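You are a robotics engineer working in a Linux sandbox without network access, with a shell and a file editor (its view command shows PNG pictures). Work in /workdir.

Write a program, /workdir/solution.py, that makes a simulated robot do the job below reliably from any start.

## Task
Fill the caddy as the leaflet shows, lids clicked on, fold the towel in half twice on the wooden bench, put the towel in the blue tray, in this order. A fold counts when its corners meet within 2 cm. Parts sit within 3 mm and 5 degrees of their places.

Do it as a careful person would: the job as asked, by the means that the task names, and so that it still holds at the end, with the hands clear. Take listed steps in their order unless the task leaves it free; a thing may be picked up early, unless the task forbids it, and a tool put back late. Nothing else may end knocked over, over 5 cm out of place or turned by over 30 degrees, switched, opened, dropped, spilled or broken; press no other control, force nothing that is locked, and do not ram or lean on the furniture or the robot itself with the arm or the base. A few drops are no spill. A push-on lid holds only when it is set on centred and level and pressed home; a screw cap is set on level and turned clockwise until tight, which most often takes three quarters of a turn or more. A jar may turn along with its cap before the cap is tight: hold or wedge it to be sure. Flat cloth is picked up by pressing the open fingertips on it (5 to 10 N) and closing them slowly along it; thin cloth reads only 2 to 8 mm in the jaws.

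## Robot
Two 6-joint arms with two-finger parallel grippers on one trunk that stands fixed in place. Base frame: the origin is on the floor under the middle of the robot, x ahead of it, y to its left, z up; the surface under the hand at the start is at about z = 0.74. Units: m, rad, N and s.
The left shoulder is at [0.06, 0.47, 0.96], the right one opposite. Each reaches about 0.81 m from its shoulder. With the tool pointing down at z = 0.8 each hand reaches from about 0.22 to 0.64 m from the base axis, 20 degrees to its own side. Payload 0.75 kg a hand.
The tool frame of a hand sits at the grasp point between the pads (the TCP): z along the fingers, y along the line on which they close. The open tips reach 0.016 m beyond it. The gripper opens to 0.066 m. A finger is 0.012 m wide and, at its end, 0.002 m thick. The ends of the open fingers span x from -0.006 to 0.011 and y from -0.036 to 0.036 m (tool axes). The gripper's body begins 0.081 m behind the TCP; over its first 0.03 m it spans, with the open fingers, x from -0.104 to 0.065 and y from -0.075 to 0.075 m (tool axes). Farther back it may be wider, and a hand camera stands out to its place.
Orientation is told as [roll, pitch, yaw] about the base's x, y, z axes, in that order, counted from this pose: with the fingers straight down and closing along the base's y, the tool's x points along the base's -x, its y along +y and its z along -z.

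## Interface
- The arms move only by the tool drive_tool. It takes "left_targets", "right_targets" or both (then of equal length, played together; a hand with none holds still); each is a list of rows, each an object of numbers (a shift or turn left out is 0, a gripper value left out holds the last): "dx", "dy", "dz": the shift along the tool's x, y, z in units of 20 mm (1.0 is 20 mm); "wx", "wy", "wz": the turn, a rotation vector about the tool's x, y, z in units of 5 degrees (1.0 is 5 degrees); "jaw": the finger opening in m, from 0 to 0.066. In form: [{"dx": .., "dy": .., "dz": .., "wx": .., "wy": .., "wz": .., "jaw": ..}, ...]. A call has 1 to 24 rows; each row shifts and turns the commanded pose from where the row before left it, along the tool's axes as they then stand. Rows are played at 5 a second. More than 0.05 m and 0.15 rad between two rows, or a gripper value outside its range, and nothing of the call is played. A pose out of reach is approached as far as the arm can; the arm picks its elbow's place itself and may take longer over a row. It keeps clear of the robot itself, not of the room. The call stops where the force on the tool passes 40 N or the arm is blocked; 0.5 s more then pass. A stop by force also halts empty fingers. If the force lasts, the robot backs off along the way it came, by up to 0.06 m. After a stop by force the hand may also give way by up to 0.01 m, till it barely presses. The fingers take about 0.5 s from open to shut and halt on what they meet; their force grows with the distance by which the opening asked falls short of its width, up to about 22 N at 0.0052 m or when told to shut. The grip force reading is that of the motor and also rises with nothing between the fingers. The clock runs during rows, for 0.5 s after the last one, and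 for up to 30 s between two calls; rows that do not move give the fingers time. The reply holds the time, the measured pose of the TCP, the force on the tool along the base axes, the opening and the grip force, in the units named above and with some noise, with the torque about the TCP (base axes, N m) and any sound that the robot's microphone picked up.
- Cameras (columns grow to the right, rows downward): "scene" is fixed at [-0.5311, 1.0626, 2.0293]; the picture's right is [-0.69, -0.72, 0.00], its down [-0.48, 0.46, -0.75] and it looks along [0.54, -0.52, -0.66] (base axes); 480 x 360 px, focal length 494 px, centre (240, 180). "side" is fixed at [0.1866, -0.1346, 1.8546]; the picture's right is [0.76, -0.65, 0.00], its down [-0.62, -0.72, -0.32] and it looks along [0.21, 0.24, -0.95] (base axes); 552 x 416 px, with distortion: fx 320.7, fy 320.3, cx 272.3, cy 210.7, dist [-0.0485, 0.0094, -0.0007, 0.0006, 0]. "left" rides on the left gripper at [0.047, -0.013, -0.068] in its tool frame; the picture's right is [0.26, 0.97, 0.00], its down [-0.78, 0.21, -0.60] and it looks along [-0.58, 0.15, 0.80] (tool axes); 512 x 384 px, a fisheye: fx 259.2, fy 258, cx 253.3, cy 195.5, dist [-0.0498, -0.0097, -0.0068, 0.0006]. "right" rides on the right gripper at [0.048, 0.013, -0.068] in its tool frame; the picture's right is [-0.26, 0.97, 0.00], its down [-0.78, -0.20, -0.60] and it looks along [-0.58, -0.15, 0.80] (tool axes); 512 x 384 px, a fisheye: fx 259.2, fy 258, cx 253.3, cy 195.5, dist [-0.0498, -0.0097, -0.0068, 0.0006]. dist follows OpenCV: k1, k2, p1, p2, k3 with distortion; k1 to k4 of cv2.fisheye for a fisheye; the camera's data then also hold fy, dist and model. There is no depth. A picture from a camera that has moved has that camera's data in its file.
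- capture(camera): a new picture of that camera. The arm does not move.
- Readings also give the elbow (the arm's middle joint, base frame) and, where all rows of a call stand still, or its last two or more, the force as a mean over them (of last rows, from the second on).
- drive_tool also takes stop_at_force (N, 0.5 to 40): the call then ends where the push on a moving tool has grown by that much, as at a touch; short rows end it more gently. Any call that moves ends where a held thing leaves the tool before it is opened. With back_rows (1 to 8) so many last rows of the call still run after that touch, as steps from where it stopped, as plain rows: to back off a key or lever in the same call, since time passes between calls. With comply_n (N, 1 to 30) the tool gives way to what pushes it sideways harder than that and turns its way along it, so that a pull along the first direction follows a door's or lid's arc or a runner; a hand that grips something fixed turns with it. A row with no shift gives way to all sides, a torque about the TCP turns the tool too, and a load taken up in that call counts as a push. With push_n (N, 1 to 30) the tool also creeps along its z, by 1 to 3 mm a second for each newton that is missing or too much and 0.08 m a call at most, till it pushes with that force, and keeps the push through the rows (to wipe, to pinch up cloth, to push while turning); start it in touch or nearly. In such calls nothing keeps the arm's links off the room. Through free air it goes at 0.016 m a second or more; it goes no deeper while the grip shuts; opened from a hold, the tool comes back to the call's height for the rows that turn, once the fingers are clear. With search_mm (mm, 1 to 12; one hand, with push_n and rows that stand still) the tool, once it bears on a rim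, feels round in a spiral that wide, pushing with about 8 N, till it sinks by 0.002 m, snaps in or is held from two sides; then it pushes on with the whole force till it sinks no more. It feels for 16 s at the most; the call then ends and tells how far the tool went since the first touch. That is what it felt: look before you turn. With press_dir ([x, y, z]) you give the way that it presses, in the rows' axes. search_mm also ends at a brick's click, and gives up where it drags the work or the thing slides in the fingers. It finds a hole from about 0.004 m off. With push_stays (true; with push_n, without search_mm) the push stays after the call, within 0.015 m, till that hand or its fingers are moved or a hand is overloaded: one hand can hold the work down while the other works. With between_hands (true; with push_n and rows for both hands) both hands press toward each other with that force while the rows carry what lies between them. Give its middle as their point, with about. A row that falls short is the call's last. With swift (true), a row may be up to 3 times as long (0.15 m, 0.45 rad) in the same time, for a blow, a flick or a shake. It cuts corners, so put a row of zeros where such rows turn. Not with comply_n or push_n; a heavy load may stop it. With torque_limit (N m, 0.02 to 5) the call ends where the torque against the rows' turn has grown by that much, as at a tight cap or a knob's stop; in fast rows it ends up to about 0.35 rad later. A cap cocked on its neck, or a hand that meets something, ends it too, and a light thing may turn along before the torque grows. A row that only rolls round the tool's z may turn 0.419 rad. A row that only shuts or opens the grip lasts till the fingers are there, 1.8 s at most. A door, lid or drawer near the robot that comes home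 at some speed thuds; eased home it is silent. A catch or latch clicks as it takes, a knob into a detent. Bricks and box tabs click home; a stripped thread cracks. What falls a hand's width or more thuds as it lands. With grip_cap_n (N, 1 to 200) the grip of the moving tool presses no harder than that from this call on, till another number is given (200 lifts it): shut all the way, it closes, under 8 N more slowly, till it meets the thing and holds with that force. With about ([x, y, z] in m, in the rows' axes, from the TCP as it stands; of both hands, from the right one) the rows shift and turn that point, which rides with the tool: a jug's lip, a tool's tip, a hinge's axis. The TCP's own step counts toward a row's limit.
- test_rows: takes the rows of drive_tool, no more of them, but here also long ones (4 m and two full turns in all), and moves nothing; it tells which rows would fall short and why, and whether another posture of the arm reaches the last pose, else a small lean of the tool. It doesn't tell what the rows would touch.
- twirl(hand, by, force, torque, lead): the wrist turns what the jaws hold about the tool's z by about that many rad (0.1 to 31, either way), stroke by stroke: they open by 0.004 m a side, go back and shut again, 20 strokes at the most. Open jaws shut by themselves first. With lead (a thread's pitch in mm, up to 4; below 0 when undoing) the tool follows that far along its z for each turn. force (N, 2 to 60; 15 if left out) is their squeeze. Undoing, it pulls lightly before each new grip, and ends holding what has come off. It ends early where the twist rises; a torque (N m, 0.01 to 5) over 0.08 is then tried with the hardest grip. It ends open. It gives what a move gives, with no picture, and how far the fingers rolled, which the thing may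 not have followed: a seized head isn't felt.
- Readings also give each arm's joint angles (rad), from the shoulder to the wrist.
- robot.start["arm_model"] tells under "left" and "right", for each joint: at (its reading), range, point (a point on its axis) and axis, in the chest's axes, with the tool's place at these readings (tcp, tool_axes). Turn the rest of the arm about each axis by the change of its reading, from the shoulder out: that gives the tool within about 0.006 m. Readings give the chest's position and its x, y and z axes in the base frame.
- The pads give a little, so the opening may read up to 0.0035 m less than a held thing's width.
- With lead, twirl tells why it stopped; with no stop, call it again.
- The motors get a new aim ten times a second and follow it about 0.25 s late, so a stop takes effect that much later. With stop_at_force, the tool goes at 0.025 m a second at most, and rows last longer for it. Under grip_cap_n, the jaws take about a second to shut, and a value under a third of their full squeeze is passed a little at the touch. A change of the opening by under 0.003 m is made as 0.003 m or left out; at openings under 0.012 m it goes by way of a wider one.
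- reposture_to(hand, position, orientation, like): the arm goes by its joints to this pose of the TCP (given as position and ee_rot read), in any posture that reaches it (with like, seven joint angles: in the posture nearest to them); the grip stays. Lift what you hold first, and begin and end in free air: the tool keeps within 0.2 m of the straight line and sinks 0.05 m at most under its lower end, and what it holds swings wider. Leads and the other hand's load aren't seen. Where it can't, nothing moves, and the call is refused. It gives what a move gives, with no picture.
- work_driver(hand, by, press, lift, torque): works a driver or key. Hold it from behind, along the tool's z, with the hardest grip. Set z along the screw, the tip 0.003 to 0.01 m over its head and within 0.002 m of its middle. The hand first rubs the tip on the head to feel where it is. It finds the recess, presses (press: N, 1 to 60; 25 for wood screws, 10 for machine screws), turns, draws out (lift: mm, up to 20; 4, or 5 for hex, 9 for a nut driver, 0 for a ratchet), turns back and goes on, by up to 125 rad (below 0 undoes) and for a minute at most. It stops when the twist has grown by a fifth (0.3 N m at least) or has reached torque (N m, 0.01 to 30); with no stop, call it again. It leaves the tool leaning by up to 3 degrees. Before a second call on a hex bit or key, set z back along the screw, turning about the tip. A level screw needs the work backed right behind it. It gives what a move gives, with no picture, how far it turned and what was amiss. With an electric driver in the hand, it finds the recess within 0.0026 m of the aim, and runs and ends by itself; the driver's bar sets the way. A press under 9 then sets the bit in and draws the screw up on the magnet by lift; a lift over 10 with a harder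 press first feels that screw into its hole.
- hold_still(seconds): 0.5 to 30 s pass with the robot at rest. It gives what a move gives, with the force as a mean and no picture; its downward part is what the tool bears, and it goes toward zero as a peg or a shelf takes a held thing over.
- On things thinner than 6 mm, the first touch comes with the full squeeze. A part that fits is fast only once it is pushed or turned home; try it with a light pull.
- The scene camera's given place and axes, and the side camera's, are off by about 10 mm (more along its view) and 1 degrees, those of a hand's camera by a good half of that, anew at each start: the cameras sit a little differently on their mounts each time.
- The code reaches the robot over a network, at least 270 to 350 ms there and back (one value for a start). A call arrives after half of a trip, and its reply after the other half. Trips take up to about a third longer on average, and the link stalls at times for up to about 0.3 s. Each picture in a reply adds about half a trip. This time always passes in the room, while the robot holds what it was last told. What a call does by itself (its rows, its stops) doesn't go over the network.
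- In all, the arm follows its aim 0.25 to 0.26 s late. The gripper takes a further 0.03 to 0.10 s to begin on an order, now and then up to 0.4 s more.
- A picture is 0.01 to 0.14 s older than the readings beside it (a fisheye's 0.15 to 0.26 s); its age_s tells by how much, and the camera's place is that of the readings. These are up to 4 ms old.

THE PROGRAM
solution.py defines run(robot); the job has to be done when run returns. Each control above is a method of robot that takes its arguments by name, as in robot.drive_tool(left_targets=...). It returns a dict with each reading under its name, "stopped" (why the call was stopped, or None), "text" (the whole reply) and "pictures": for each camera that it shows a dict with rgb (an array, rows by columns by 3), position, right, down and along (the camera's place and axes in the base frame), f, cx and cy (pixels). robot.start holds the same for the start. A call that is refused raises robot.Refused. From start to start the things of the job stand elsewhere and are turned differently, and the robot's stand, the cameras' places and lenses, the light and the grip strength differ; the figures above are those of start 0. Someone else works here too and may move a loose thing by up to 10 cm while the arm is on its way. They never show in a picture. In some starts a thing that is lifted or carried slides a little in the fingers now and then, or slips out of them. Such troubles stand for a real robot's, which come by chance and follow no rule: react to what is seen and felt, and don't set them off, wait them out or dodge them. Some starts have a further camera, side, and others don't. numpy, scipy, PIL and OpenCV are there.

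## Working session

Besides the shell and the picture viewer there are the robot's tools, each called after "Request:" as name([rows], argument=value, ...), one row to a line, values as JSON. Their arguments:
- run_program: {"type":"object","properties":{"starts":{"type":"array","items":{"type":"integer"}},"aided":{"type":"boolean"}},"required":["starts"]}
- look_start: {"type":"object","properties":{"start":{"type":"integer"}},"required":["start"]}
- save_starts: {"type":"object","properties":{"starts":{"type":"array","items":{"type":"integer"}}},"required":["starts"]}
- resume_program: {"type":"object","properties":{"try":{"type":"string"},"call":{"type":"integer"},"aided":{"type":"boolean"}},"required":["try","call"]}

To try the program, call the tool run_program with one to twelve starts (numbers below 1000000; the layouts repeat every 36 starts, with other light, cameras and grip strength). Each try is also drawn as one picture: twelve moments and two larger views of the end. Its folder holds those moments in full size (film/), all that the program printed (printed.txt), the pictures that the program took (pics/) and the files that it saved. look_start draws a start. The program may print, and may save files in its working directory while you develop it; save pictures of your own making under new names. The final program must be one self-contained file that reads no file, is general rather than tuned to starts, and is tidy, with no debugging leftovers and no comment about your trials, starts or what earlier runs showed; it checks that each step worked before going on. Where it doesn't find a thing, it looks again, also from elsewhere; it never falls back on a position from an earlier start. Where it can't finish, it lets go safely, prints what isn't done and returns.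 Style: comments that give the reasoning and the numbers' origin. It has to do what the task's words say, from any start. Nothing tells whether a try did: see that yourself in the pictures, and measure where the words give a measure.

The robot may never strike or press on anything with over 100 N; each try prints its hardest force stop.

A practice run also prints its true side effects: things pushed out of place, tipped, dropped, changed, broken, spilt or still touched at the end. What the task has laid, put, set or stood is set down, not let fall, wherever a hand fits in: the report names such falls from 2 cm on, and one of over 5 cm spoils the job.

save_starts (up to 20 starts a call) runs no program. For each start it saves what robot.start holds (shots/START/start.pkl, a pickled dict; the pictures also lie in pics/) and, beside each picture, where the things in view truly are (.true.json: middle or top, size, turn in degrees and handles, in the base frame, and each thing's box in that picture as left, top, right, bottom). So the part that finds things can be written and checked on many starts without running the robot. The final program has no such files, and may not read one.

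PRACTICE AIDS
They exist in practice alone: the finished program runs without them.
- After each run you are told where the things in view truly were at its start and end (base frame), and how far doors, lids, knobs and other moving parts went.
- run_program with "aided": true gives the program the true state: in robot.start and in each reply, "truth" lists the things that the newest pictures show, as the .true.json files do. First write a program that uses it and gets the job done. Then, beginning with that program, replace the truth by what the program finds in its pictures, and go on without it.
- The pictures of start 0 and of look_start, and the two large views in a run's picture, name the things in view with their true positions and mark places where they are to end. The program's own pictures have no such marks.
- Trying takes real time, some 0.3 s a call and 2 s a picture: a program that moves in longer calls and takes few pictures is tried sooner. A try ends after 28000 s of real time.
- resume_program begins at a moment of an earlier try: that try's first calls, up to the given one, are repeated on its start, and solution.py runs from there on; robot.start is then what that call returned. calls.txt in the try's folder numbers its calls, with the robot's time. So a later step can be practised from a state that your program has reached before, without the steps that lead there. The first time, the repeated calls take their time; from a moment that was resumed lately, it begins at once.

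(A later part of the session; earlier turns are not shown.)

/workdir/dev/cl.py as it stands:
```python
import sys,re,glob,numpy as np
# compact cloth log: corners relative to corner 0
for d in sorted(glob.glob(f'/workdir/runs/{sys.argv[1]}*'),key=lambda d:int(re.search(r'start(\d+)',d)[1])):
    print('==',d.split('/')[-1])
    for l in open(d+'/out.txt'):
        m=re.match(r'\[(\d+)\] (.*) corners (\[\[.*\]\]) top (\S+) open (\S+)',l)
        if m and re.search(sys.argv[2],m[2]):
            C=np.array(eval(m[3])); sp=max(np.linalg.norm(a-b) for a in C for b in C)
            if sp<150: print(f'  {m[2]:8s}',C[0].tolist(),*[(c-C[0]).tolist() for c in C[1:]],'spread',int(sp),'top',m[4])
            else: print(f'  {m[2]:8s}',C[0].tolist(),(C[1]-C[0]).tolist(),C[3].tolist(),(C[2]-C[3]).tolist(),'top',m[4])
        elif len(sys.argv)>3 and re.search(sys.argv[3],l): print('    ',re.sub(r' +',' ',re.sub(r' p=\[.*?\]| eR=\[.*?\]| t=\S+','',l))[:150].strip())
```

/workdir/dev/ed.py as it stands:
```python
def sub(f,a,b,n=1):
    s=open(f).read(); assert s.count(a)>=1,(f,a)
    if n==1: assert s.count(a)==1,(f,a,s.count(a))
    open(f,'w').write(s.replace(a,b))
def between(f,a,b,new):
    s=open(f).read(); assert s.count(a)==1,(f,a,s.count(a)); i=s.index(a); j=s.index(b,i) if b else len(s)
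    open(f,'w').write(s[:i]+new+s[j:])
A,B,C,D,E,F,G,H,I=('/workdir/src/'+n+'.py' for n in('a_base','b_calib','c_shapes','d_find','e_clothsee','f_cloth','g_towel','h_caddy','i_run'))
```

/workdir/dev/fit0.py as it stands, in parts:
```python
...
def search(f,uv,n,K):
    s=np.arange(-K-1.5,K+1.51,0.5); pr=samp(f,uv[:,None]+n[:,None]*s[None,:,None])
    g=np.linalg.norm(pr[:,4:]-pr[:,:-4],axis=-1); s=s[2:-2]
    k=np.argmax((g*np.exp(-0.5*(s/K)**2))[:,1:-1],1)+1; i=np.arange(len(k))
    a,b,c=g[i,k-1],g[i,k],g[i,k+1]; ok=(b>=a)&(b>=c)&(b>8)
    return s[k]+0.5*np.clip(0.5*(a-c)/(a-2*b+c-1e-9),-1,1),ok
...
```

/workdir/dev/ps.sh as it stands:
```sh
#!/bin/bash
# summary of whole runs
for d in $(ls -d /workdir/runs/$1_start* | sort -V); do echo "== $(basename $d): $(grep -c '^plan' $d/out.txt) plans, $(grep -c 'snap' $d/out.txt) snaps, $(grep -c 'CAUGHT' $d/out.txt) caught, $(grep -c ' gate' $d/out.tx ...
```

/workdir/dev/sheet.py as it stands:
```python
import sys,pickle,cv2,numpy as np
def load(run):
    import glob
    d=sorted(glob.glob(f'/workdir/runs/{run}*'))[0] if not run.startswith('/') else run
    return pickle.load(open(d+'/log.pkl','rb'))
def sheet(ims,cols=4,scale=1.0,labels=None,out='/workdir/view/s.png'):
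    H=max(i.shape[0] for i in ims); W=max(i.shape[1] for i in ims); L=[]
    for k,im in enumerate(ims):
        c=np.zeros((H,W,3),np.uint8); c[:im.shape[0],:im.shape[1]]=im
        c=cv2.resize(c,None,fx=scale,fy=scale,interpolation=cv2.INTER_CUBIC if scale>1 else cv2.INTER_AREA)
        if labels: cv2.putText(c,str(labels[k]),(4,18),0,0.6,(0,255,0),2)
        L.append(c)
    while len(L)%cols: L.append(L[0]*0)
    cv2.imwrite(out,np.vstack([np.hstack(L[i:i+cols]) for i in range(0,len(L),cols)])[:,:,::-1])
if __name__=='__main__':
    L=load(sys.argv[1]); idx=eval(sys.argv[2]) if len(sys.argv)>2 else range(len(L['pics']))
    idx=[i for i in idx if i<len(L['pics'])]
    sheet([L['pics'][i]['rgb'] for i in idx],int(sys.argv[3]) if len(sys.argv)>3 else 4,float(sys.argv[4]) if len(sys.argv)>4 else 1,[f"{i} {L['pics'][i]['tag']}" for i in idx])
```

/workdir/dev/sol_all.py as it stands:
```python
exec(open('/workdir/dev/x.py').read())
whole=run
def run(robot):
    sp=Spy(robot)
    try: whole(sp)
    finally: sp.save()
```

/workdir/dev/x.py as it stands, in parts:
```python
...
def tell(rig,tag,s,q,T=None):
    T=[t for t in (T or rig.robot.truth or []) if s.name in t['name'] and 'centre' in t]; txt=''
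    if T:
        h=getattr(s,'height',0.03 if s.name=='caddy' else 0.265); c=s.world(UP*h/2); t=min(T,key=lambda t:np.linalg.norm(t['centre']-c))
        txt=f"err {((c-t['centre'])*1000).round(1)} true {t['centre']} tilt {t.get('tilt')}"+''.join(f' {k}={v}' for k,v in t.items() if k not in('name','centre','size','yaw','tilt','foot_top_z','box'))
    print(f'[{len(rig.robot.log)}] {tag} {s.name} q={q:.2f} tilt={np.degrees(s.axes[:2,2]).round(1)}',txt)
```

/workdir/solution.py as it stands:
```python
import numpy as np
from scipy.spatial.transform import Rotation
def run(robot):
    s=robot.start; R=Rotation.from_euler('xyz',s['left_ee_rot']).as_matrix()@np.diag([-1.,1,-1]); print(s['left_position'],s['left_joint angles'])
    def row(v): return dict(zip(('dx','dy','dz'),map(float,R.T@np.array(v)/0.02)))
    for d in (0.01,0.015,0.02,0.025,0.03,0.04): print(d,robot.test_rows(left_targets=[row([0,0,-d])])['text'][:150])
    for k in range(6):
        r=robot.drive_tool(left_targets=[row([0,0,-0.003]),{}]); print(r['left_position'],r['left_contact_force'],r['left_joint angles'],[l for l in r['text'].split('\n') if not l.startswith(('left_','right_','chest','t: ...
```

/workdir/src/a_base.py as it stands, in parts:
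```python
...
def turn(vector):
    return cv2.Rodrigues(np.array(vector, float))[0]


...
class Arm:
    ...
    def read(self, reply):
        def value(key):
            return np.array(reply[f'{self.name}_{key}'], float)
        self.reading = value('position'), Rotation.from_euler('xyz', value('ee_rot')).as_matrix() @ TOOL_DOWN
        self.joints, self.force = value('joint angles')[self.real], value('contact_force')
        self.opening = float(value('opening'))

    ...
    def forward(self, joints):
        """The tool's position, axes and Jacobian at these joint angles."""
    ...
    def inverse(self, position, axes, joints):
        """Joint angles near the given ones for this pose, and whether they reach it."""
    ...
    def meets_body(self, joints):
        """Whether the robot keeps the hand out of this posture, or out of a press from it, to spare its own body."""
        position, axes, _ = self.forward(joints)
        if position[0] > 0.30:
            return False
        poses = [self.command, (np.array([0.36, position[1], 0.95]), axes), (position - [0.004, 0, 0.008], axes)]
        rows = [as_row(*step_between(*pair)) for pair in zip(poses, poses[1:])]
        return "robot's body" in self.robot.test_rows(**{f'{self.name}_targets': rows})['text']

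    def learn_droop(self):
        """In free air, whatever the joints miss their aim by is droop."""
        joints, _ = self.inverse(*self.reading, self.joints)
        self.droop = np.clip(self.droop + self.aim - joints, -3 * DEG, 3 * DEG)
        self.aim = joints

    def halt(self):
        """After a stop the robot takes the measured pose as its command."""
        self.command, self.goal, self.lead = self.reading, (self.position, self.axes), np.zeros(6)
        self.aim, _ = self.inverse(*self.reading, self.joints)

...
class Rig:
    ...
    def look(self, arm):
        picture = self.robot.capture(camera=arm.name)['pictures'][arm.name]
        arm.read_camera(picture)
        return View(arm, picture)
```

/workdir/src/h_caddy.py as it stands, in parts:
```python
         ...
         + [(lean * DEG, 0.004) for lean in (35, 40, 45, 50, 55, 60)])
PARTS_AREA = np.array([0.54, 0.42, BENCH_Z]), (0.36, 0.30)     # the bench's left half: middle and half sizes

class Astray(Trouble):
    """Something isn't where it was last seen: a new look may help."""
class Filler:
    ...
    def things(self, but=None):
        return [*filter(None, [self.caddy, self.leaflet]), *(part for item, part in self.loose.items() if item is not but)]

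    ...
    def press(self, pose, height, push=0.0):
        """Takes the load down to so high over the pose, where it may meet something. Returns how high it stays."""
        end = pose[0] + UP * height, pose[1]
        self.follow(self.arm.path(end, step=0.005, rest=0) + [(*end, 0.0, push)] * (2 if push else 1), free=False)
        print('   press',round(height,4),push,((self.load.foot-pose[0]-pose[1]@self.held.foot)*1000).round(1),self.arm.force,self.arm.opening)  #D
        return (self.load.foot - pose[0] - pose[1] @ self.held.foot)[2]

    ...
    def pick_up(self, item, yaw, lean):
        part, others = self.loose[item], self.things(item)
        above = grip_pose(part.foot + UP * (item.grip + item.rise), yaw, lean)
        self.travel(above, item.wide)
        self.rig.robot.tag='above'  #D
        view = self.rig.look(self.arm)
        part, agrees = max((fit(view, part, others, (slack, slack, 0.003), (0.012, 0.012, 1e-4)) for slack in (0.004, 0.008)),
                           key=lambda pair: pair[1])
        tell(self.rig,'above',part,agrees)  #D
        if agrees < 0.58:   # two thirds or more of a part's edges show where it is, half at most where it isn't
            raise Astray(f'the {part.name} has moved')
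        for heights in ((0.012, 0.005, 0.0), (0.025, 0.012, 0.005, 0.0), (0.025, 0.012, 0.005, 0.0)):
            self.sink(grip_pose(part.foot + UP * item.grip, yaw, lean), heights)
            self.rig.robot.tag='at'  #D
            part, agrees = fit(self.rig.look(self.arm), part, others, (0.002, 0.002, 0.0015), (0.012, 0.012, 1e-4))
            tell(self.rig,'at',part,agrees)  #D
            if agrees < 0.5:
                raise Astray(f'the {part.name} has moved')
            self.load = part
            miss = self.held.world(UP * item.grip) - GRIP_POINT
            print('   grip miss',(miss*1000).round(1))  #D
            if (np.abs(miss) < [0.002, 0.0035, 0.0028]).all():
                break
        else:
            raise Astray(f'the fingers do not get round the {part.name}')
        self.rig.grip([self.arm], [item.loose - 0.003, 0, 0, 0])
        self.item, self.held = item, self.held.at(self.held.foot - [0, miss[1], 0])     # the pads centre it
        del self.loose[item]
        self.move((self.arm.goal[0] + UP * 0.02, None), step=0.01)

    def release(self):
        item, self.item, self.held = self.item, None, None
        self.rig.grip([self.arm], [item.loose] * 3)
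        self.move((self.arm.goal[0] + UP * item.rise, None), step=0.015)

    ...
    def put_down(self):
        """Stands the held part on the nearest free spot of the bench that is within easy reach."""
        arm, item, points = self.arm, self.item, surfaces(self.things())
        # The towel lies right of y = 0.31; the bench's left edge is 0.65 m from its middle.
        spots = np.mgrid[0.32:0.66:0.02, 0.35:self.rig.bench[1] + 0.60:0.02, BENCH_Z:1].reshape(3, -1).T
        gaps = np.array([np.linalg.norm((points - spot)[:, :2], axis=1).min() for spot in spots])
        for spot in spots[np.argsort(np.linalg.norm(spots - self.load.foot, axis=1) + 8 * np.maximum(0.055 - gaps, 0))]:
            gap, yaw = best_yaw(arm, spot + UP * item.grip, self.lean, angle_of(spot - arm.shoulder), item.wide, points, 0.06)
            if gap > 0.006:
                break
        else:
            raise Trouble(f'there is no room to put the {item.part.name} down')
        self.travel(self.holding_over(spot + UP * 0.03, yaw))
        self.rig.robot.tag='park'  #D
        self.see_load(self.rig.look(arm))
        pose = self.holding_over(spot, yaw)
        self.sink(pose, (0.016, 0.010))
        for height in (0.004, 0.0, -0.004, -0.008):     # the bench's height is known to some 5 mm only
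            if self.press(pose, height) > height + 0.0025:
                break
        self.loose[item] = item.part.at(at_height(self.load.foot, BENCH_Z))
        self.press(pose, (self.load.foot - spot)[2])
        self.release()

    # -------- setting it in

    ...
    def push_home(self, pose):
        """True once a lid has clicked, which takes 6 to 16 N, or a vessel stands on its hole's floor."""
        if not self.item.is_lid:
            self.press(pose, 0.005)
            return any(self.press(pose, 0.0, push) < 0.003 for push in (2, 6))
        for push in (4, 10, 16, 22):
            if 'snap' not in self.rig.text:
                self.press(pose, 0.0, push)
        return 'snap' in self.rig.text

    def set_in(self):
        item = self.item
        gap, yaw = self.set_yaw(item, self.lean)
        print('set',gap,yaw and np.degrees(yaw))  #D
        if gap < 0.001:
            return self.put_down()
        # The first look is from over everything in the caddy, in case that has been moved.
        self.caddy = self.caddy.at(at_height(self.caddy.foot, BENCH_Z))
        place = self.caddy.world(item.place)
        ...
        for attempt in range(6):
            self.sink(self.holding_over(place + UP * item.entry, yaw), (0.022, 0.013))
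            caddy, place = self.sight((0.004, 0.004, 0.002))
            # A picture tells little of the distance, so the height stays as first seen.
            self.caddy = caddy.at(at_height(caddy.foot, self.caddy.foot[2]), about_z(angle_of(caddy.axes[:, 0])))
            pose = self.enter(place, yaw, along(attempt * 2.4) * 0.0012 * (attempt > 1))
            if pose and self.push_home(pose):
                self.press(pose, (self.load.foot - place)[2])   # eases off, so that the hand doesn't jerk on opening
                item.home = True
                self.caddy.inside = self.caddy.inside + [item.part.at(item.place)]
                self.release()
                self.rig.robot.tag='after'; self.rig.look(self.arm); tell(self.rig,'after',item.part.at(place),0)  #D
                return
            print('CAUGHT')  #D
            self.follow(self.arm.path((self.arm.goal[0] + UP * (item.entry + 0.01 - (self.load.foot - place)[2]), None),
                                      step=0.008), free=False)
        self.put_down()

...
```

```bash
cd /workdir; python - <<'EOF'
exec(open('/workdir/dev/ed.py').read())
between(A,"    def learn_droop(self):","    def halt(self):",'''    def learn_droop(self):
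        """In free air, whatever the joints miss their aim by is droop, unless the robot has cut a command short."""
        joints, _ = self.inverse(*self.reading, self.joints)
        missed = self.droop + self.aim - joints
        self.droop, self.aim = np.clip(missed, -3 * DEG, 3 * DEG), joints
        if (missed != self.droop).any():
            extra = self.forward(joints)[2] @ (self.lead + self.droop)
            self.command = self.reading[0] + extra[:3], turn(extra[3:]) @ self.reading[1]

''')
sub(A,"position - [0.004, 0, 0.008]","position - [0.009, 0, 0.01]")
between(H,"        if not self.item.is_lid:\n            self.press(pose, 0.005)","        for push in (4, 10",'''        if not self.item.is_lid:
            self.press(pose, 0.005)
            for push in (2, 6):
                if self.press(pose, 0.0, push) < 0.003:
                    return True
            # Close to its own body the robot holds the hand back. What is well in its hole slides home by itself.
            return self.arm.force[2] < 6 and self.press(pose, 0.0) < 0.010
''')
between(H,"                item.home = True\n","            print('CAUGHT')",'''                self.release()
                return self.check_home(item, place)
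''')
sub(H,'''    def set_in(self):''','''    def check_home(self, item, place):
        self.rig.robot.tag='after'  #D
        part, agrees = fit(self.rig.look(self.arm), item.part.at(place), self.things(), (0.004, 0.004, 0.003), UPRIGHT)
        tell(self.rig,'after',part,agrees)  #D
        if agrees < 0.45:
            raise Astray(f'the {part.name} has not stayed in its place')
        item.home = True
        self.caddy.inside = self.caddy.inside + [item.part.at(item.place)]

    def set_in(self):''')
sub(H,"(0.012, 0.012, 1e-4)","UPRIGHT",2)
sub(H,"PARTS_AREA = np","UPRIGHT = (0.012, 0.012, 1e-4)      # how far a standing part may seem to be tilted, by the camera's error (rad)\nPARTS_AREA = np")
EOF
cp dev/sol_all.py solution.py
```

```text
(no output)
```

Request:
run_program(starts=[27,31,3,7,8,12,14,19], aided=true)

```text
start 27: the program ran to its end; ended at 638 s after 387 calls; force stops 0; side effects: none; picture: runs/036_start27/film.png
truly, at the start (base frame, m): topping caddy middle [0.274, 0.355, 0.755], turned -92.0 degrees; syrup bottle middle [0.676, 0.338, 0.799], turned -69.0 degrees; oil bottle middle [0.294, 0.467, 0.799], turned -145.0 degrees; sugar shaker middle [0.663, 0.256, 0.772], turned -96.0 degrees; cocoa shaker middle [0.612, 0.525, 0.772], turned 117.0 degrees; bottle lid middle [0.546, 0.45, 0.757], turned 2.0 degrees; bottle lid middle [0.733, 0.297, 0.757], turned -2.0 degrees; shaker lid middle [0.398, 0.367, 0.747], turned -124.0 degrees; shaker lid middle [0.56, 0.326, 0.747], turned -148.0 degrees; towel middle [0.455, 0.017, 0.741], its own corners [[0.285, -0.212, 0.741], [0.601, -0.223, 0.741], [0.617, 0.237, 0.747], [0.302, 0.248, 0.743]], 100% lying open; wooden bench top [0.51, 0.0, 0.74],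 turned -90.0 degrees; blue tray top [0.365, -0.365, 0.745], turned -90.0 degrees; topping set leaflet middle [0.709, -0.003, 0.873], turned -90.0 degrees; blue tray middle [0.365, -0.365, 0.755], turned -90.0 degrees
truly, at the end (base frame, m): topping caddy middle [0.273, 0.356, 0.755], turned -92.0 degrees; syrup bottle middle [0.305, 0.386, 0.807], turned -58.0 degrees; oil bottle middle [0.303, 0.324, 0.807], turned -115.0 degrees; sugar shaker middle [0.243, 0.388, 0.78], turned -57.0 degrees; cocoa shaker middle [0.24, 0.326, 0.78], turned 140.0 degrees; bottle lid middle [0.305, 0.386, 0.854], turned 4.0 degrees; bottle lid middle [0.303, 0.324, 0.854], turned 21.0 degrees; shaker lid middle [0.24, 0.326, 0.811], turned -69.0 degrees; shaker lid middle [0.243, 0.388, 0.811], turned -133.0 degrees; towel middle [0.354, -0.378, 0.753], its own corners [[0.435, -0.286, 0.751], [0.431, -0.276, 0.75], [0.423, -0.263, 0.748], [0.418, -0.263, 0.746]], 25% lying open; wooden bench top [0.51, 0.0, 0.74], turned -90.0 degrees; blue tray top [0.365, -0.365, 0.745], turned -90.0 degrees; blue tray middle [0.365, -0.365, 0.755], turned -90.0 degrees

start 31: the program ran to its end; ended at 615 s after 439 calls; force stops 0; side effects: none; picture: runs/036_start31/film.png
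truly, at the start (base frame, m): topping caddy middle [0.263, 0.376, 0.755], turned -95.0 degrees; syrup bottle middle [0.584, 0.521, 0.799], turned 75.0 degrees; oil bottle middle [0.377, 0.464, 0.799], turned 179.0 degrees; sugar shaker middle [0.473, 0.466, 0.772], turned 30.0 degrees; cocoa shaker middle [0.564, 0.316, 0.772], turned -162.0 degrees; bottle lid middle [0.586, 0.448, 0.757], turned -111.0 degrees; bottle lid middle [0.298, 0.492, 0.757], turned -167.0 degrees; shaker lid middle [0.439, 0.352, 0.747], turned 37.0 degrees; shaker lid middle [0.449, 0.566, 0.747], turned -106.0 degrees; towel middle [0.389, 0.047, 0.741], its own corners [[0.224, -0.187, 0.741], [0.542, -0.189, 0.741], [0.547, 0.272, 0.741], [0.23, 0.275, 0.743]], 100% lying open; wooden bench top [0.51, 0.05, 0.74], turned -90.0 degrees; blue tray top [0.365, -0.315, 0.745], turned -90.0 degrees; blue tray middle [0.365, -0.315, 0.755], turned -90.0 degrees
truly, at the end (base frame, m): topping caddy middle [0.264, 0.377, 0.755], turned -95.0 degrees; syrup bottle middle [0.298, 0.405, 0.807], turned 63.0 degrees; oil bottle middle [0.291, 0.344, 0.807], turned -154.0 degrees; sugar shaker middle [0.235, 0.41, 0.78], turned 44.0 degrees; cocoa shaker middle [0.23, 0.349, 0.78], turned -130.0 degrees; bottle lid middle [0.298, 0.405, 0.854], turned -113.0 degrees; bottle lid middle [0.291, 0.344, 0.854], turned -127.0 degrees; shaker lid middle [0.23, 0.349, 0.811], turned 49.0 degrees; shaker lid middle [0.235, 0.41, 0.811], turned -106.0 degrees; towel middle [0.343, -0.325, 0.753], its own corners [[0.424, -0.231, 0.752], [0.424, -0.22, 0.751], [0.424, -0.221, 0.748], [0.421, -0.222, 0.746]], 24% lying open; wooden bench top [0.51, 0.05, 0.74], turned -90.0 degrees; blue tray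 top [0.365, -0.315, 0.745], turned -90.0 degrees; blue tray middle [0.365, -0.315, 0.755], turned -90.0 degrees

start 3: the program ran to its end; ended at 590 s after 363 calls; force stops 0; side effects: none; picture: runs/036_start3/film.png
truly, at the start (base frame, m): topping caddy middle [0.272, 0.323, 0.755], turned -91.0 degrees; syrup bottle middle [0.478, 0.332, 0.799], turned 111.0 degrees; oil bottle middle [0.569, 0.428, 0.799], turned 66.0 degrees; sugar shaker middle [0.389, 0.399, 0.772], turned 84.0 degrees; cocoa shaker middle [0.486, 0.532, 0.772], turned -131.0 degrees; bottle lid middle [0.453, 0.456, 0.757], turned 95.0 degrees; bottle lid middle [0.381, 0.471, 0.757], turned 12.0 degrees; shaker lid middle [0.383, 0.283, 0.747], turned -26.0 degrees; shaker lid middle [0.645, 0.349, 0.747], turned -134.0 degrees; towel middle [0.402, 0.004, 0.741], its own corners [[0.236, -0.229, 0.741], [0.554, -0.233, 0.741], [0.561, 0.229, 0.741], [0.244, 0.232, 0.743]], 100% lying open; wooden bench top [0.51, 0.0, 0.74], turned -90.0 degrees; blue tray top [0.365, -0.365, 0.745], turned -90.0 degrees; topping set leaflet middle [0.728, 0.064, 0.873], turned -96.0 degrees; blue tray middle [0.365, -0.365, 0.755], turned -90.0 degrees
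truly, at the end (base frame, m): topping caddy middle [0.272, 0.324, 0.755], turned -91.0 degrees; syrup bottle middle [0.304, 0.354, 0.807], turned 129.0 degrees; oil bottle middle [0.303, 0.291, 0.807], turned 100.0 degrees; sugar shaker middle [0.241, 0.354, 0.78], turned 96.0 degrees; cocoa shaker middle [0.241, 0.294, 0.78], turned -110.0 degrees; bottle lid middle [0.304, 0.354, 0.854], turned 97.0 degrees; bottle lid middle [0.303, 0.291, 0.854], turned 31.0 degrees; shaker lid middle [0.241, 0.354, 0.811], turned 104.0 degrees; shaker lid middle [0.241, 0.294, 0.811], turned -124.0 degrees; towel middle [0.36, -0.381, 0.753], its own corners [[0.433, -0.281, 0.751], [0.438, -0.27, 0.75], [0.432, -0.275, 0.748], [0.43, -0.276, 0.746]], 24% lying open; wooden bench top [0.51, 0.0, 0.74], turned -90.0 degrees; blue tray top [0.365, -0.365, 0.745], turned -90.0 degrees; blue tray middle [0.365, -0.365, 0.755], turned -90.0 degrees

start 7: the program ran to its end; ended at 570 s after 327 calls; force stops 0; side effects: none; picture: runs/036_start7/film.png
truly, at the start (base frame, m): topping caddy middle [0.368, 0.35, 0.755], turned -89.0 degrees; syrup bottle middle [0.695, 0.237, 0.799], turned 51.0 degrees; oil bottle middle [0.442, 0.468, 0.799], turned 106.0 degrees; sugar shaker middle [0.619, 0.446, 0.772], turned 172.0 degrees; cocoa shaker middle [0.533, 0.55, 0.772], turned -130.0 degrees; bottle lid middle [0.517, 0.3, 0.757], turned 62.0 degrees; bottle lid middle [0.556, 0.364, 0.757], turned 12.0 degrees; shaker lid middle [0.601, 0.284, 0.747], turned -30.0 degrees; shaker lid middle [0.609, 0.561, 0.747], turned 74.0 degrees; towel middle [0.532, -0.008, 0.741], its own corners [[0.365, -0.24, 0.741], [0.682, -0.246, 0.741], [0.692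, 0.216, 0.741], [0.375, 0.221, 0.743]], 100% lying open; wooden bench top [0.61, 0.0, 0.74], turned -90.0 degrees; blue tray top [0.465, -0.365, 0.745], turned -90.0 degrees
truly, at the end (base frame, m): topping caddy middle [0.367, 0.351, 0.755], turned -89.0 degrees; syrup bottle middle [0.397, 0.382, 0.807], turned 101.0 degrees; oil bottle middle [0.398, 0.321, 0.807], turned 136.0 degrees; sugar shaker middle [0.334, 0.381, 0.78], turned 177.0 degrees; cocoa shaker middle [0.336, 0.319, 0.78], turned -110.0 degrees; bottle lid middle [0.398, 0.321, 0.854], turned 83.0 degrees; bottle lid middle [0.397, 0.382, 0.854], turned 26.0 degrees; shaker lid middle [0.334, 0.381, 0.811], turned -9.0 degrees; shaker lid middle [0.336, 0.319, 0.811], turned 65.0 degrees; towel middle [0.439, -0.379, 0.753], its own corners [[0.526, -0.295, 0.751], [0.526, -0.285, 0.749], [0.518, -0.271, 0.748], [0.518, -0.272, 0.746]], 24% lying open; wooden bench top [0.61, 0.0, 0.74], turned -90.0 degrees; blue tray top [0.465, -0.365, 0.745], turned -90.0 degrees; blue tray middle [0.465, -0.365, 0.755], turned -90.0 degrees

start 8: the program ran to its end; ended at 559 s after 328 calls; force stops 0; side effects: none; picture: runs/036_start8/film.png
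truly, at the start (base frame, m): topping caddy middle [0.323, 0.341, 0.755], turned -92.0 degrees; syrup bottle middle [0.457, 0.288, 0.799], turned -13.0 degrees; oil bottle middle [0.354, 0.463, 0.799], turned 172.0 degrees; sugar shaker middle [0.677, 0.442, 0.772], turned -91.0 degrees; cocoa shaker middle [0.67, 0.264, 0.772], turned -142.0 degrees; bottle lid middle [0.579, 0.365, 0.757], turned 149.0 degrees; bottle lid middle [0.54, 0.428, 0.757], turned -177.0 degrees; shaker lid middle [0.598, 0.258, 0.747], turned -77.0 degrees; shaker lid middle [0.526, 0.294, 0.747], turned -20.0 degrees; towel middle [0.442, -0.055, 0.741], its own corners [[0.281, -0.292, 0.741], [0.599, -0.289, 0.741], [0.596, 0.173, 0.741], [0.279, 0.17, 0.743]], 100% lying open; wooden bench top [0.56, -0.05, 0.74], turned -90.0 degrees; blue tray top [0.415, -0.415, 0.745], turned -90.0 degrees
truly, at the end (base frame, m): topping caddy middle [0.323, 0.341, 0.755], turned -92.0 degrees; syrup bottle middle [0.354, 0.371, 0.807], turned 10.0 degrees; oil bottle middle [0.352, 0.31, 0.807], turned -159.0 degrees; sugar shaker middle [0.292, 0.374, 0.78], turned -90.0 degrees; cocoa shaker middle [0.29, 0.312, 0.78], turned -105.0 degrees; bottle lid middle [0.354, 0.371, 0.854], turned 160.0 degrees; bottle lid middle [0.352, 0.31, 0.854], turned -173.0 degrees; shaker lid middle [0.292, 0.374, 0.811], turned -58.0 degrees; shaker lid middle [0.29, 0.312, 0.811], turned -1.0 degrees; towel middle [0.38, -0.426, 0.752], its own corners [[0.455, -0.326, 0.751], [0.457, -0.313, 0.75], [0.449, -0.317, 0.748], [0.447, -0.317, 0.746]], 24% lying open; wooden bench top [0.56, -0.05, 0.74], turned -90.0 degrees; blue tray top [0.415, -0.415, 0.745], turned -90.0 degrees; blue tray middle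 [0.415, -0.415, 0.755], turned -90.0 degrees

start 12: the program ran to its end; ended at 571 s after 327 calls; force stops 0; side effects: none; picture: runs/036_start12/film.png
truly, at the start (base frame, m): topping caddy middle [0.33, 0.365, 0.755], turned -96.0 degrees; syrup bottle middle [0.433, 0.57, 0.799], turned 118.0 degrees; oil bottle middle [0.586, 0.399, 0.799], turned -176.0 degrees; sugar shaker middle [0.578, 0.47, 0.772], turned 111.0 degrees; cocoa shaker middle [0.659, 0.399, 0.772], turned 175.0 degrees; bottle lid middle [0.553, 0.531, 0.757], turned 92.0 degrees; bottle lid middle [0.645, 0.511, 0.757], turned 141.0 degrees; shaker lid middle [0.475, 0.349, 0.747], turned 81.0 degrees; shaker lid middle [0.453, 0.484, 0.747], turned 155.0 degrees; towel middle [0.46, 0.046, 0.741], its own corners [[0.288, -0.183, 0.741], [0.605, -0.195, 0.741], [0.625, 0.266, 0.741], [0.309, 0.279, 0.743]], 100% lying open; wooden bench top [0.56, 0.05, 0.74], turned -90.0 degrees; blue tray top [0.415, -0.315, 0.745], turned -90.0 degrees; blue tray middle [0.415, -0.315, 0.755], turned -90.0 degrees; topping set leaflet middle [0.765, 0.039, 0.873], turned -100.0 degrees
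truly, at the end (base frame, m): topping caddy middle [0.329, 0.364, 0.755], turned -96.0 degrees; syrup bottle middle [0.363, 0.391, 0.807], turned 97.0 degrees; oil bottle middle [0.355, 0.33, 0.807], turned -144.0 degrees; sugar shaker middle [0.3, 0.398, 0.78], turned 106.0 degrees; cocoa shaker middle [0.294, 0.337, 0.78], turned -155.0 degrees; bottle lid middle [0.363, 0.391, 0.854], turned 79.0 degrees; bottle lid middle [0.355, 0.33, 0.854], turned 129.0 degrees; shaker lid middle [0.294, 0.337, 0.811], turned 122.0 degrees; shaker lid middle [0.3, 0.398, 0.811], turned 147.0 degrees; towel middle [0.39, -0.33, 0.752], its own corners [[0.471, -0.236, 0.751], [0.474, -0.226, 0.75], [0.473, -0.229, 0.748], [0.471, -0.23, 0.746]], 24% lying open; wooden bench top [0.56, 0.05, 0.74], turned -90.0 degrees; blue tray top [0.415, -0.315, 0.745], turned -90.0 degrees; blue tray middle [0.415, -0.315, 0.755], turned -90.0 degrees

start 14: the program ran to its end; ended at 524 s after 301 calls; force stops 0; side effects: none; picture: runs/036_start14/film.png
truly, at the start (base frame, m): topping caddy middle [0.382, 0.345, 0.755], turned -90.0 degrees; syrup bottle middle [0.469, 0.53, 0.799], turned 178.0 degrees; oil bottle middle [0.76, 0.368, 0.799], turned -123.0 degrees; sugar shaker middle [0.554, 0.474, 0.772], turned 30.0 degrees; cocoa shaker middle [0.592, 0.276, 0.772], turned 137.0 degrees; bottle lid middle [0.621, 0.542, 0.757], turned 48.0 degrees; bottle lid middle [0.678, 0.386, 0.757], turned -85.0 degrees; shaker lid middle [0.578, 0.36, 0.747], turned -102.0 degrees; shaker lid middle [0.503, 0.364, 0.747], turned 42.0 degrees; towel middle [0.519, -0.004, 0.741], its own corners [[0.362, -0.243, 0.741], [0.679, -0.235, 0.741], [0.67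, 0.226, 0.741], [0.353, 0.218, 0.743]], 100% lying open; wooden bench top [0.61, 0.0, 0.74], turned -90.0 degrees; blue tray top [0.465, -0.365, 0.745], turned -90.0 degrees
truly, at the end (base frame, m): topping caddy middle [0.382, 0.345, 0.755], turned -90.0 degrees; syrup bottle middle [0.413, 0.377, 0.807], turned 170.0 degrees; oil bottle middle [0.412, 0.314, 0.807], turned -86.0 degrees; sugar shaker middle [0.35, 0.376, 0.78], turned 30.0 degrees; cocoa shaker middle [0.35, 0.314, 0.78], turned -172.0 degrees; bottle lid middle [0.412, 0.314, 0.854], turned 45.0 degrees; bottle lid middle [0.413, 0.377, 0.854], turned -77.0 degrees; shaker lid middle [0.35, 0.376, 0.811], turned -90.0 degrees; shaker lid middle [0.35, 0.314, 0.811], turned 53.0 degrees; towel middle [0.432, -0.381, 0.754], its own corners [[0.496, -0.282, 0.759], [0.51, -0.27, 0.75], [0.507, -0.276, 0.747], [0.508, -0.278, 0.746]], 24% lying open; wooden bench top [0.61, 0.0, 0.74], turned -90.0 degrees; blue tray top [0.464, -0.367, 0.745], turned -90.0 degrees; blue tray middle [0.464, -0.367, 0.755], turned -90.0 degrees

start 19: the program ran to its end; ended at 533 s after 343 calls; force stops 0; side effects: none; picture: runs/036_start19/film.png
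truly, at the start (base frame, m): topping caddy middle [0.329, 0.375, 0.755], turned -96.0 degrees; syrup bottle middle [0.61, 0.355, 0.799], turned 179.0 degrees; oil bottle middle [0.757, 0.494, 0.799], turned -17.0 degrees; sugar shaker middle [0.678, 0.307, 0.772], turned 10.0 degrees; cocoa shaker middle [0.486, 0.392, 0.772], turned 5.0 degrees; bottle lid middle [0.662, 0.441, 0.757], turned 15.0 degrees; bottle lid middle [0.595, 0.446, 0.757], turned 157.0 degrees; shaker lid middle [0.301, 0.545, 0.747], turned 77.0 degrees; shaker lid middle [0.516, 0.494, 0.747], turned -96.0 degrees; towel middle [0.492, 0.062, 0.741], its own corners [[0.35, -0.186, 0.741], [0.666, -0.159, 0.741], [0.629, 0.301, 0.741], [0.313, 0.274, 0.743]], 100% lying open; wooden bench top [0.56, 0.05, 0.74], turned -90.0 degrees; blue tray top [0.415, -0.315, 0.745], turned -90.0 degrees; blue tray middle [0.415, -0.315, 0.755], turned -90.0 degrees; topping set leaflet middle [0.773, 0.015, 0.873], turned -84.0 degrees
truly, at the end (base frame, m): topping caddy middle [0.329, 0.375, 0.755], turned -96.0 degrees; syrup bottle middle [0.362, 0.403, 0.807], turned -174.0 degrees; oil bottle middle [0.356, 0.34, 0.807], turned 14.0 degrees; sugar shaker middle [0.3, 0.408, 0.78], turned 58.0 degrees; cocoa shaker middle [0.294, 0.346, 0.78], turned 38.0 degrees; bottle lid middle [0.362, 0.403, 0.854], turned 11.0 degrees; bottle lid middle [0.356, 0.34, 0.854], turned 154.0 degrees; shaker lid middle [0.294, 0.346, 0.811], turned 95.0 degrees; shaker lid middle [0.3, 0.408, 0.811], turned -105.0 degrees; towel middle [0.384, -0.333, 0.754], its own corners [[0.467, -0.246, 0.751], [0.459, -0.224, 0.75], [0.46, -0.227, 0.748], [0.459, -0.227, 0.746]], 24% lying open; wooden bench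 top [0.56, 0.05, 0.74], turned -90.0 degrees; blue tray top [0.415, -0.315, 0.745], turned -90.0 degrees; blue tray middle [0.415, -0.315, 0.755], turned -90.0 degrees
```

```bash
cd /workdir; bash dev/ps.sh 036 8; python dev/cl.py 036 "fold|tray|laid"; cat dev/q15.py | head -20; python dev/q15.py 036
```

```text
== 036_start3: 8 plans, 4 snaps, 0 caught, 14 gates | Done: th
== 036_start7: 8 plans, 4 snaps, 2 caught, 13 gates | Done: th
== 036_start8: 8 plans, 4 snaps, 0 caught, 12 gates | Done: th
== 036_start12: 8 plans, 4 snaps, 0 caught, 12 gates | Done: th
== 036_start14: 8 plans, 4 snaps, 0 caught, 9 gates | Done: th
== 036_start19: 8 plans, 4 snaps, 0 caught, 9 gates | Done: th
== 036_start27: 8 plans, 4 snaps, 0 caught, 13 gates | Done: th
== 036_start31: 8 plans, 4 snaps, 1 caught, 13 gates | Done: th
== 036_start3
  laid     [423, -246, 742] [13, 6, -1] [452, 215, 741] [1, 6, 1] top 0.778
  fold 1   [423, -246, 742] [13, 6, -1] [452, 215, 741] [1, 7, 1] top 0.767
  laid     [425, -86, 750] [11, 0, -2] [23, 74, -8] [22, 67, -9] spread 77 top 0.794
  fold 2   [437, -15, 748] [15, 7, -2] [11, 3, -6] [10, -4, -7] spread 16 top 0.783
  in tray  [433, -281, 751] [5, 11, -1] [-1, 6, -3] [-3, 5, -5] spread 12 top 0.792
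== 036_start7
  laid     [483, -236, 741] [9, 5, 0] [510, 224, 741] [1, 5, 1] top 0.773
  fold 1   [481, -235, 741] [10, 5, 0] [510, 226, 741] [0, 5, 1] top 0.757
  laid     [479, -63, 748] [11, 0, 6] [19, 74, -6] [19, 69, -7] spread 76 top 0.779
  fold 2   [490, 9, 746] [10, 2, -1] [8, 2, -4] [8, -3, -5] spread 10 top 0.768
  in tray  [526, -295, 751] [0, 10, -2] [-8, 24, -3] [-8, 23, -5] spread 25 top 0.791
== 036_start8
  laid     [452, -277, 741] [11, 6, 0] [453, 184, 741] [1, 7, 1] top 0.773
  fold 1   [452, -277, 741] [11, 6, 0] [453, 184, 741] [1, 7, 1] top 0.756
  laid     [448, -124, 754] [9, -1, 2] [8, 69, -12] [6, 63, -13] spread 71 top 0.777
  fold 2   [451, -59, 746] [9, 11, -2] [5, 4, -3] [3, -2, -5] spread 14 top 0.777
  in tray  [455, -326, 751] [2, 13, -1] [-6, 9, -3] [-8, 9, -5] spread 13 top 0.792
== 036_start12
  laid     [431, -199, 742] [11, 5, -1] [463, 261, 741] [2, 6, 1] top 0.773
  fold 1   [431, -199, 742] [11, 5, -1] [463, 261, 741] [1, 6, 1] top 0.756
  laid     [430, -18, 752] [9, -1, 2] [21, 72, -10] [19, 66, -11] spread 75 top 0.781
  fold 2   [439, 53, 746] [11, 4, 0] [12, 1, -4] [10, -5, -5] spread 12 top 0.77
  in tray  [471, -236, 751] [3, 10, -1] [2, 7, -3] [0, 6, -5] spread 10 top 0.791
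== 036_start14
  laid     [458, -242, 741] [43, 0, 0] [513, 209, 741] [0, 8, 1] top 0.774
  fold 1   [457, -246, 741] [43, 0, 0] [511, 206, 741] [0, 7, 1] top 0.771
  laid     [470, -83, 755] [16, -2, -3] [40, 91, -13] [41, 84, -14] spread 100 top 0.788
  fold 2   [495, 2, 754] [16, 12, -9] [15, 6, -12] [16, -1, -13] spread 21 top 0.789
  in tray  [496, -282, 759] [14, 12, -9] [11, 6, -12] [12, 4, -13] spread 20 top 0.799
== 036_start19
  laid     [450, -187, 741] [10, 7, 0] [472, 275, 741] [-1, 6, 1] top 0.774
  fold 1   [450, -187, 741] [11, 7, 0] [473, 274, 741] [-2, 7, 1] top 0.756
  laid     [460, -7, 748] [7, 1, 1] [13, 72, -6] [14, 66, -7] spread 73 top 0.789
  fold 2   [465, 112, 748] [9, 9, 0] [10, 6, -6] [11, -1, -7] spread 13 top 0.782
  in tray  [467, -246, 751] [-8, 22, -1] [-7, 19, -3] [-8, 19, -5] spread 23 top 0.8
== 036_start27
  laid     [438, -222, 741] [9, 5, 0] [449, 240, 741] [4, 4, 2] top 0.772
  fold 1   [437, -221, 741] [10, 4, 0] [449, 240, 741] [4, 4, 2] top 0.756
  laid     [425, -73, 751] [11, 2, -1] [18, 79, -8] [15, 74, -10] spread 81 top 0.803
  fold 2   [437, -2, 746] [9, 4, -1] [6, 8, -3] [3, 3, -5] spread 10 top 0.774
  in tray  [435, -286, 751] [-4, 10, -1] [-12, 23, -3] [-17, 23, -5] spread 29 top 0.79
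== 036_start31
  laid     [424, -196, 742] [9, 8, -1] [462, 264, 741] [2, 5, 1] top 0.775
  fold 1   [423, -194, 742] [8, 7, -1] [462, 265, 741] [3, 5, 1] top 0.757
  laid     [430, -8, 748] [6, 1, 0] [17, 70, -6] [14, 65, -7] spread 72 top 0.775
  fold 2   [438, 59, 747] [9, 5, -1] [9, 3, -5] [6, -2, -6] spread 10 top 0.771
  in tray  [424, -231, 752] [0, 11, -1] [0, 10, -4] [-3, 9, -6] spread 11 top 0.79
import pickle,glob,sys,numpy as np,re
np.set_printoptions(precision=3,suppress=True)
for d in sorted(glob.glob('/workdir/runs/'+sys.argv[1]+'*/log.pkl')):
    try: L=pickle.load(open(d,'rb'))
    except Exception: continue
    if not isinstance(L,dict) or not L['start'].get('truth'): continue
    last={}; hand=np.array(L['start']['left_position']); t=0; out=[]; trace=[]
    for n,c in enumerate([dict(name='capture',reply=L['start'])]+L['log']):
        r=c['reply']
        if 'left_position' in r: hand=np.array(r['left_position']); t=r['t']; trace.append((n,t,hand,r['left_opening']))
        if c['name']!='capture' or not r.get('truth'): continue
        for x in r['truth']:
            if 'centre' not in x or 'towel' in x['name']: continue
            p=np.array(x['centre']); K=last.setdefault(x['name'],[]); m=2 if 'lid' in x['name'] else 1
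            j=min(range(len(K)),key=lambda j:np.linalg.norm(K[j][0]-p)) if K else None
            if j is None or (len(K)<m and np.linalg.norm(K[j][0]-p)>0.02): K.append((p,n,t)); continue
            q,n0,t0=K[j]
            if np.linalg.norm(q-p)>0.02 and abs(q[2]-p[2])<0.003 and p[2]<0.9 and (p[2]<0.80 or 'leaf' in x['name']) and np.linalg.norm(q-p)<0.13 and min([np.linalg.norm(h-q) for k,_,h,_ in trace if k>=n0]+[1])>0.03:
                ds=[round(float(np.linalg.norm(h-q)),2) for k,_,h,_ in trace if k>=n0-1]
                out.append(f"{x['name']} {q[:2]}->{p[:2]} d={np.linalg.norm(q-p):.3f} calls {n0}-{n} t {t0}-{t} hand dist {ds[:12]}")
```

```bash
cd /workdir; for s in 3 7 12 19 27 31; do echo "== $s"; awk '/fold 2 corners/{f=1} f' runs/036_start$s/out.txt > /tmp/o.txt; mkdir -p /tmp/r; python - <<'EOF'
import re,numpy as np
for l in open('/tmp/o.txt'):
    m=re.match(r'\[(\d+)\] (.*) corners (\[\[.*\]\]) top (\S+) open (\S+)',l)
    if m:
        C=np.array(eval(m[3])); print(f'  {m[1]} {m[2]:8s}',C[3].tolist(),*[(c-C[3]).tolist() for c in C[:3]],'top',m[4])
    elif re.search('edge|shut|jaw ',l): print('    ',re.sub(r' +',' ',re.sub(r' eR=\[.*?\]| t=\S+','',l))[:150].strip())
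EOF
done
```

```text
== 3
  340 fold 2   [447, -19, 741] [-10, 4, 7] [5, 11, 5] [1, 7, 1] top 0.783
     edge 0.0005000000000000286
     [350] shut r p=[ 0.3682 -0.1944 0.7583] e=[ 2.1 -5.1 1.1] F=[-5.5 -8.9 15.3] jaw=0.0044
     four jaw 0.0037 trail 0.17900000000000005
  352 held     [446, -15, 741] [-10, 4, 6] [5, 11, 5] [1, 6, 1] top 0.793
  356 across   [430, -276, 746] [3, -6, 5] [8, 5, 4] [2, 1, 2] top 0.812
  362 in tray  [430, -276, 746] [3, -5, 5] [8, 6, 4] [2, 1, 2] top 0.792
== 7
  304 fold 2   [498, 6, 741] [-8, 3, 5] [2, 5, 4] [0, 5, 1] top 0.768
     edge -0.0014999999999999731
     [314] shut r p=[ 0.4176 -0.1695 0.7584] e=[ 4.3 -5.2 1.6] F=[-5.9 -8. 15.1] jaw=0.0118
     four jaw 0.0036 trail 0.18000000000000005
  316 held     [498, 9, 741] [0, -6, 5] [4, 4, 4] [0, 5, 2] top 0.795
  320 across   [518, -281, 746] [7, -24, 5] [8, -14, 3] [0, 0, 2] top 0.816
  326 in tray  [518, -272, 746] [8, -23, 5] [8, -13, 3] [0, 1, 2] top 0.791
== 12
  304 fold 2   [449, 48, 741] [-10, 5, 5] [1, 9, 5] [2, 6, 1] top 0.77
     edge -0.0014999999999999731
     [314] shut r p=[ 0.3696 -0.1285 0.759 ] e=[ 2.9 -4.7 1.2] F=[-4.7 -8. 15.3] jaw=0.0101
     four jaw 0.0042 trail 0.18000000000000005
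  316 held     [449, 53, 741] [-8, 6, 5] [1, 9, 5] [2, 6, 1] top 0.787
  320 across   [471, -231, 746] [-1, -5, 5] [3, 4, 4] [2, 1, 2] top 0.811
  326 in tray  [471, -230, 746] [0, -6, 5] [3, 4, 4] [2, 1, 2] top 0.791
== 19
  320 fold 2   [476, 111, 741] [-11, 1, 7] [-2, 10, 7] [-1, 7, 1] top 0.782
     edge -0.002499999999999974
     [330] shut r p=[ 0.392 -0.0622 0.7648] e=[ 2.6 -6.1 1.3] F=[-5.8 -8.5 12.6] jaw=0.007
     four jaw 0.0036 trail 0.18800000000000008
  332 held     [478, 112, 741] [-4, -6, 5] [-3, 11, 4] [-1, 7, 1] top 0.804
  336 across   [460, -229, 746] [7, -22, 5] [0, 2, 5] [0, 0, 2] top 0.822
  342 in tray  [459, -227, 746] [8, -19, 5] [0, 3, 4] [1, 0, 2] top 0.8
== 27
  364 fold 2   [440, 1, 741] [-3, -3, 5] [6, 1, 4] [3, 5, 2] top 0.774
     edge 0.0025000000000000304
     [374] shut r p=[ 0.3637 -0.1764 0.7595] e=[ 2.6 -5.3 1.2] F=[-3.8 -7.7 13.5] jaw=0.0089
     four jaw 0.003 trail 0.18200000000000005
  376 held     [442, 10, 741] [0, -5, 5] [7, 0, 4] [4, 4, 2] top 0.791
  380 across   [419, -268, 746] [17, -24, 5] [13, -13, 4] [5, 0, 2] top 0.81
  386 in tray  [418, -263, 746] [17, -23, 5] [13, -13, 4] [5, 0, 2] top 0.79
== 31
  416 fold 2   [444, 57, 741] [-6, 2, 6] [3, 7, 5] [3, 5, 1] top 0.771
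     edge -0.0004999999999999723
     [426] shut r p=[ 0.3602 -0.1181 0.7585] e=[ 3.9 -3.8 1.2] F=[-4.1 -8.3 11.4] jaw=0.0122
     four jaw 0.0109 trail 0.18000000000000008
  428 held     [443, 63, 741] [-5, 4, 6] [3, 8, 5] [3, 5, 1] top 0.785
  432 across   [421, -222, 746] [3, -9, 6] [3, 2, 5] [3, 1, 2] top 0.808
  438 in tray  [421, -222, 746] [3, -9, 6] [3, 2, 5] [3, 1, 2] top 0.79
```

```bash
cd /workdir/dev; cat > tv.py <<'EOF'
# towel pictures of runs: tv.py "run run" "tag|tag" cam cols scale
import sys,re
from sheet import *
ims=[];lab=[]
for run in sys.argv[1].split():
    P=load(run)['pics']; first=[i for i,p in enumerate(P) if p['tag']==(sys.argv[6] if len(sys.argv)>6 else 'start')]; first=first[0] if first else 0
    for i,p in enumerate(P):
        if i>=first and re.fullmatch(sys.argv[2],p['tag']) and p['cam'] in sys.argv[3].split():
            im=p['rgb']
            if p['cam'] in('scene','side'):
                t=[t for t in p['truth'] if t['name']=='towel']
                if t and 'box' in t[0]:
                    b=np.array(t[0]['box']); c=(b[:2]+b[2:])//2; r=max(40,(b[2:]-b[:2]).max()*0.62); x0=int(np.clip(c[0]-r*4/3,0,im.shape[1]-r*8/3)); y0=int(np.clip(c[1]-r,0,im.shape[0]-2*r)); x0,y0=max(x0,0),max(y0,0)
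                    im=cv2.resize(im[y0:int(y0+2*r),x0:int(x0+r*8/3)],(512,384),interpolation=cv2.INTER_CUBIC)
            ims.append(im); lab.append(f"{run.split('start')[-1]} {p['call']} {p['tag']}")
sheet(ims,int(sys.argv[4]),float(sys.argv[5]),lab); print(len(ims))
EOF
python tv.py "036_start12 036_start27 036_start7" "fold 2|hover|held|across|in tray" right 5 0.7 "fold 2"
```

```text
12
```

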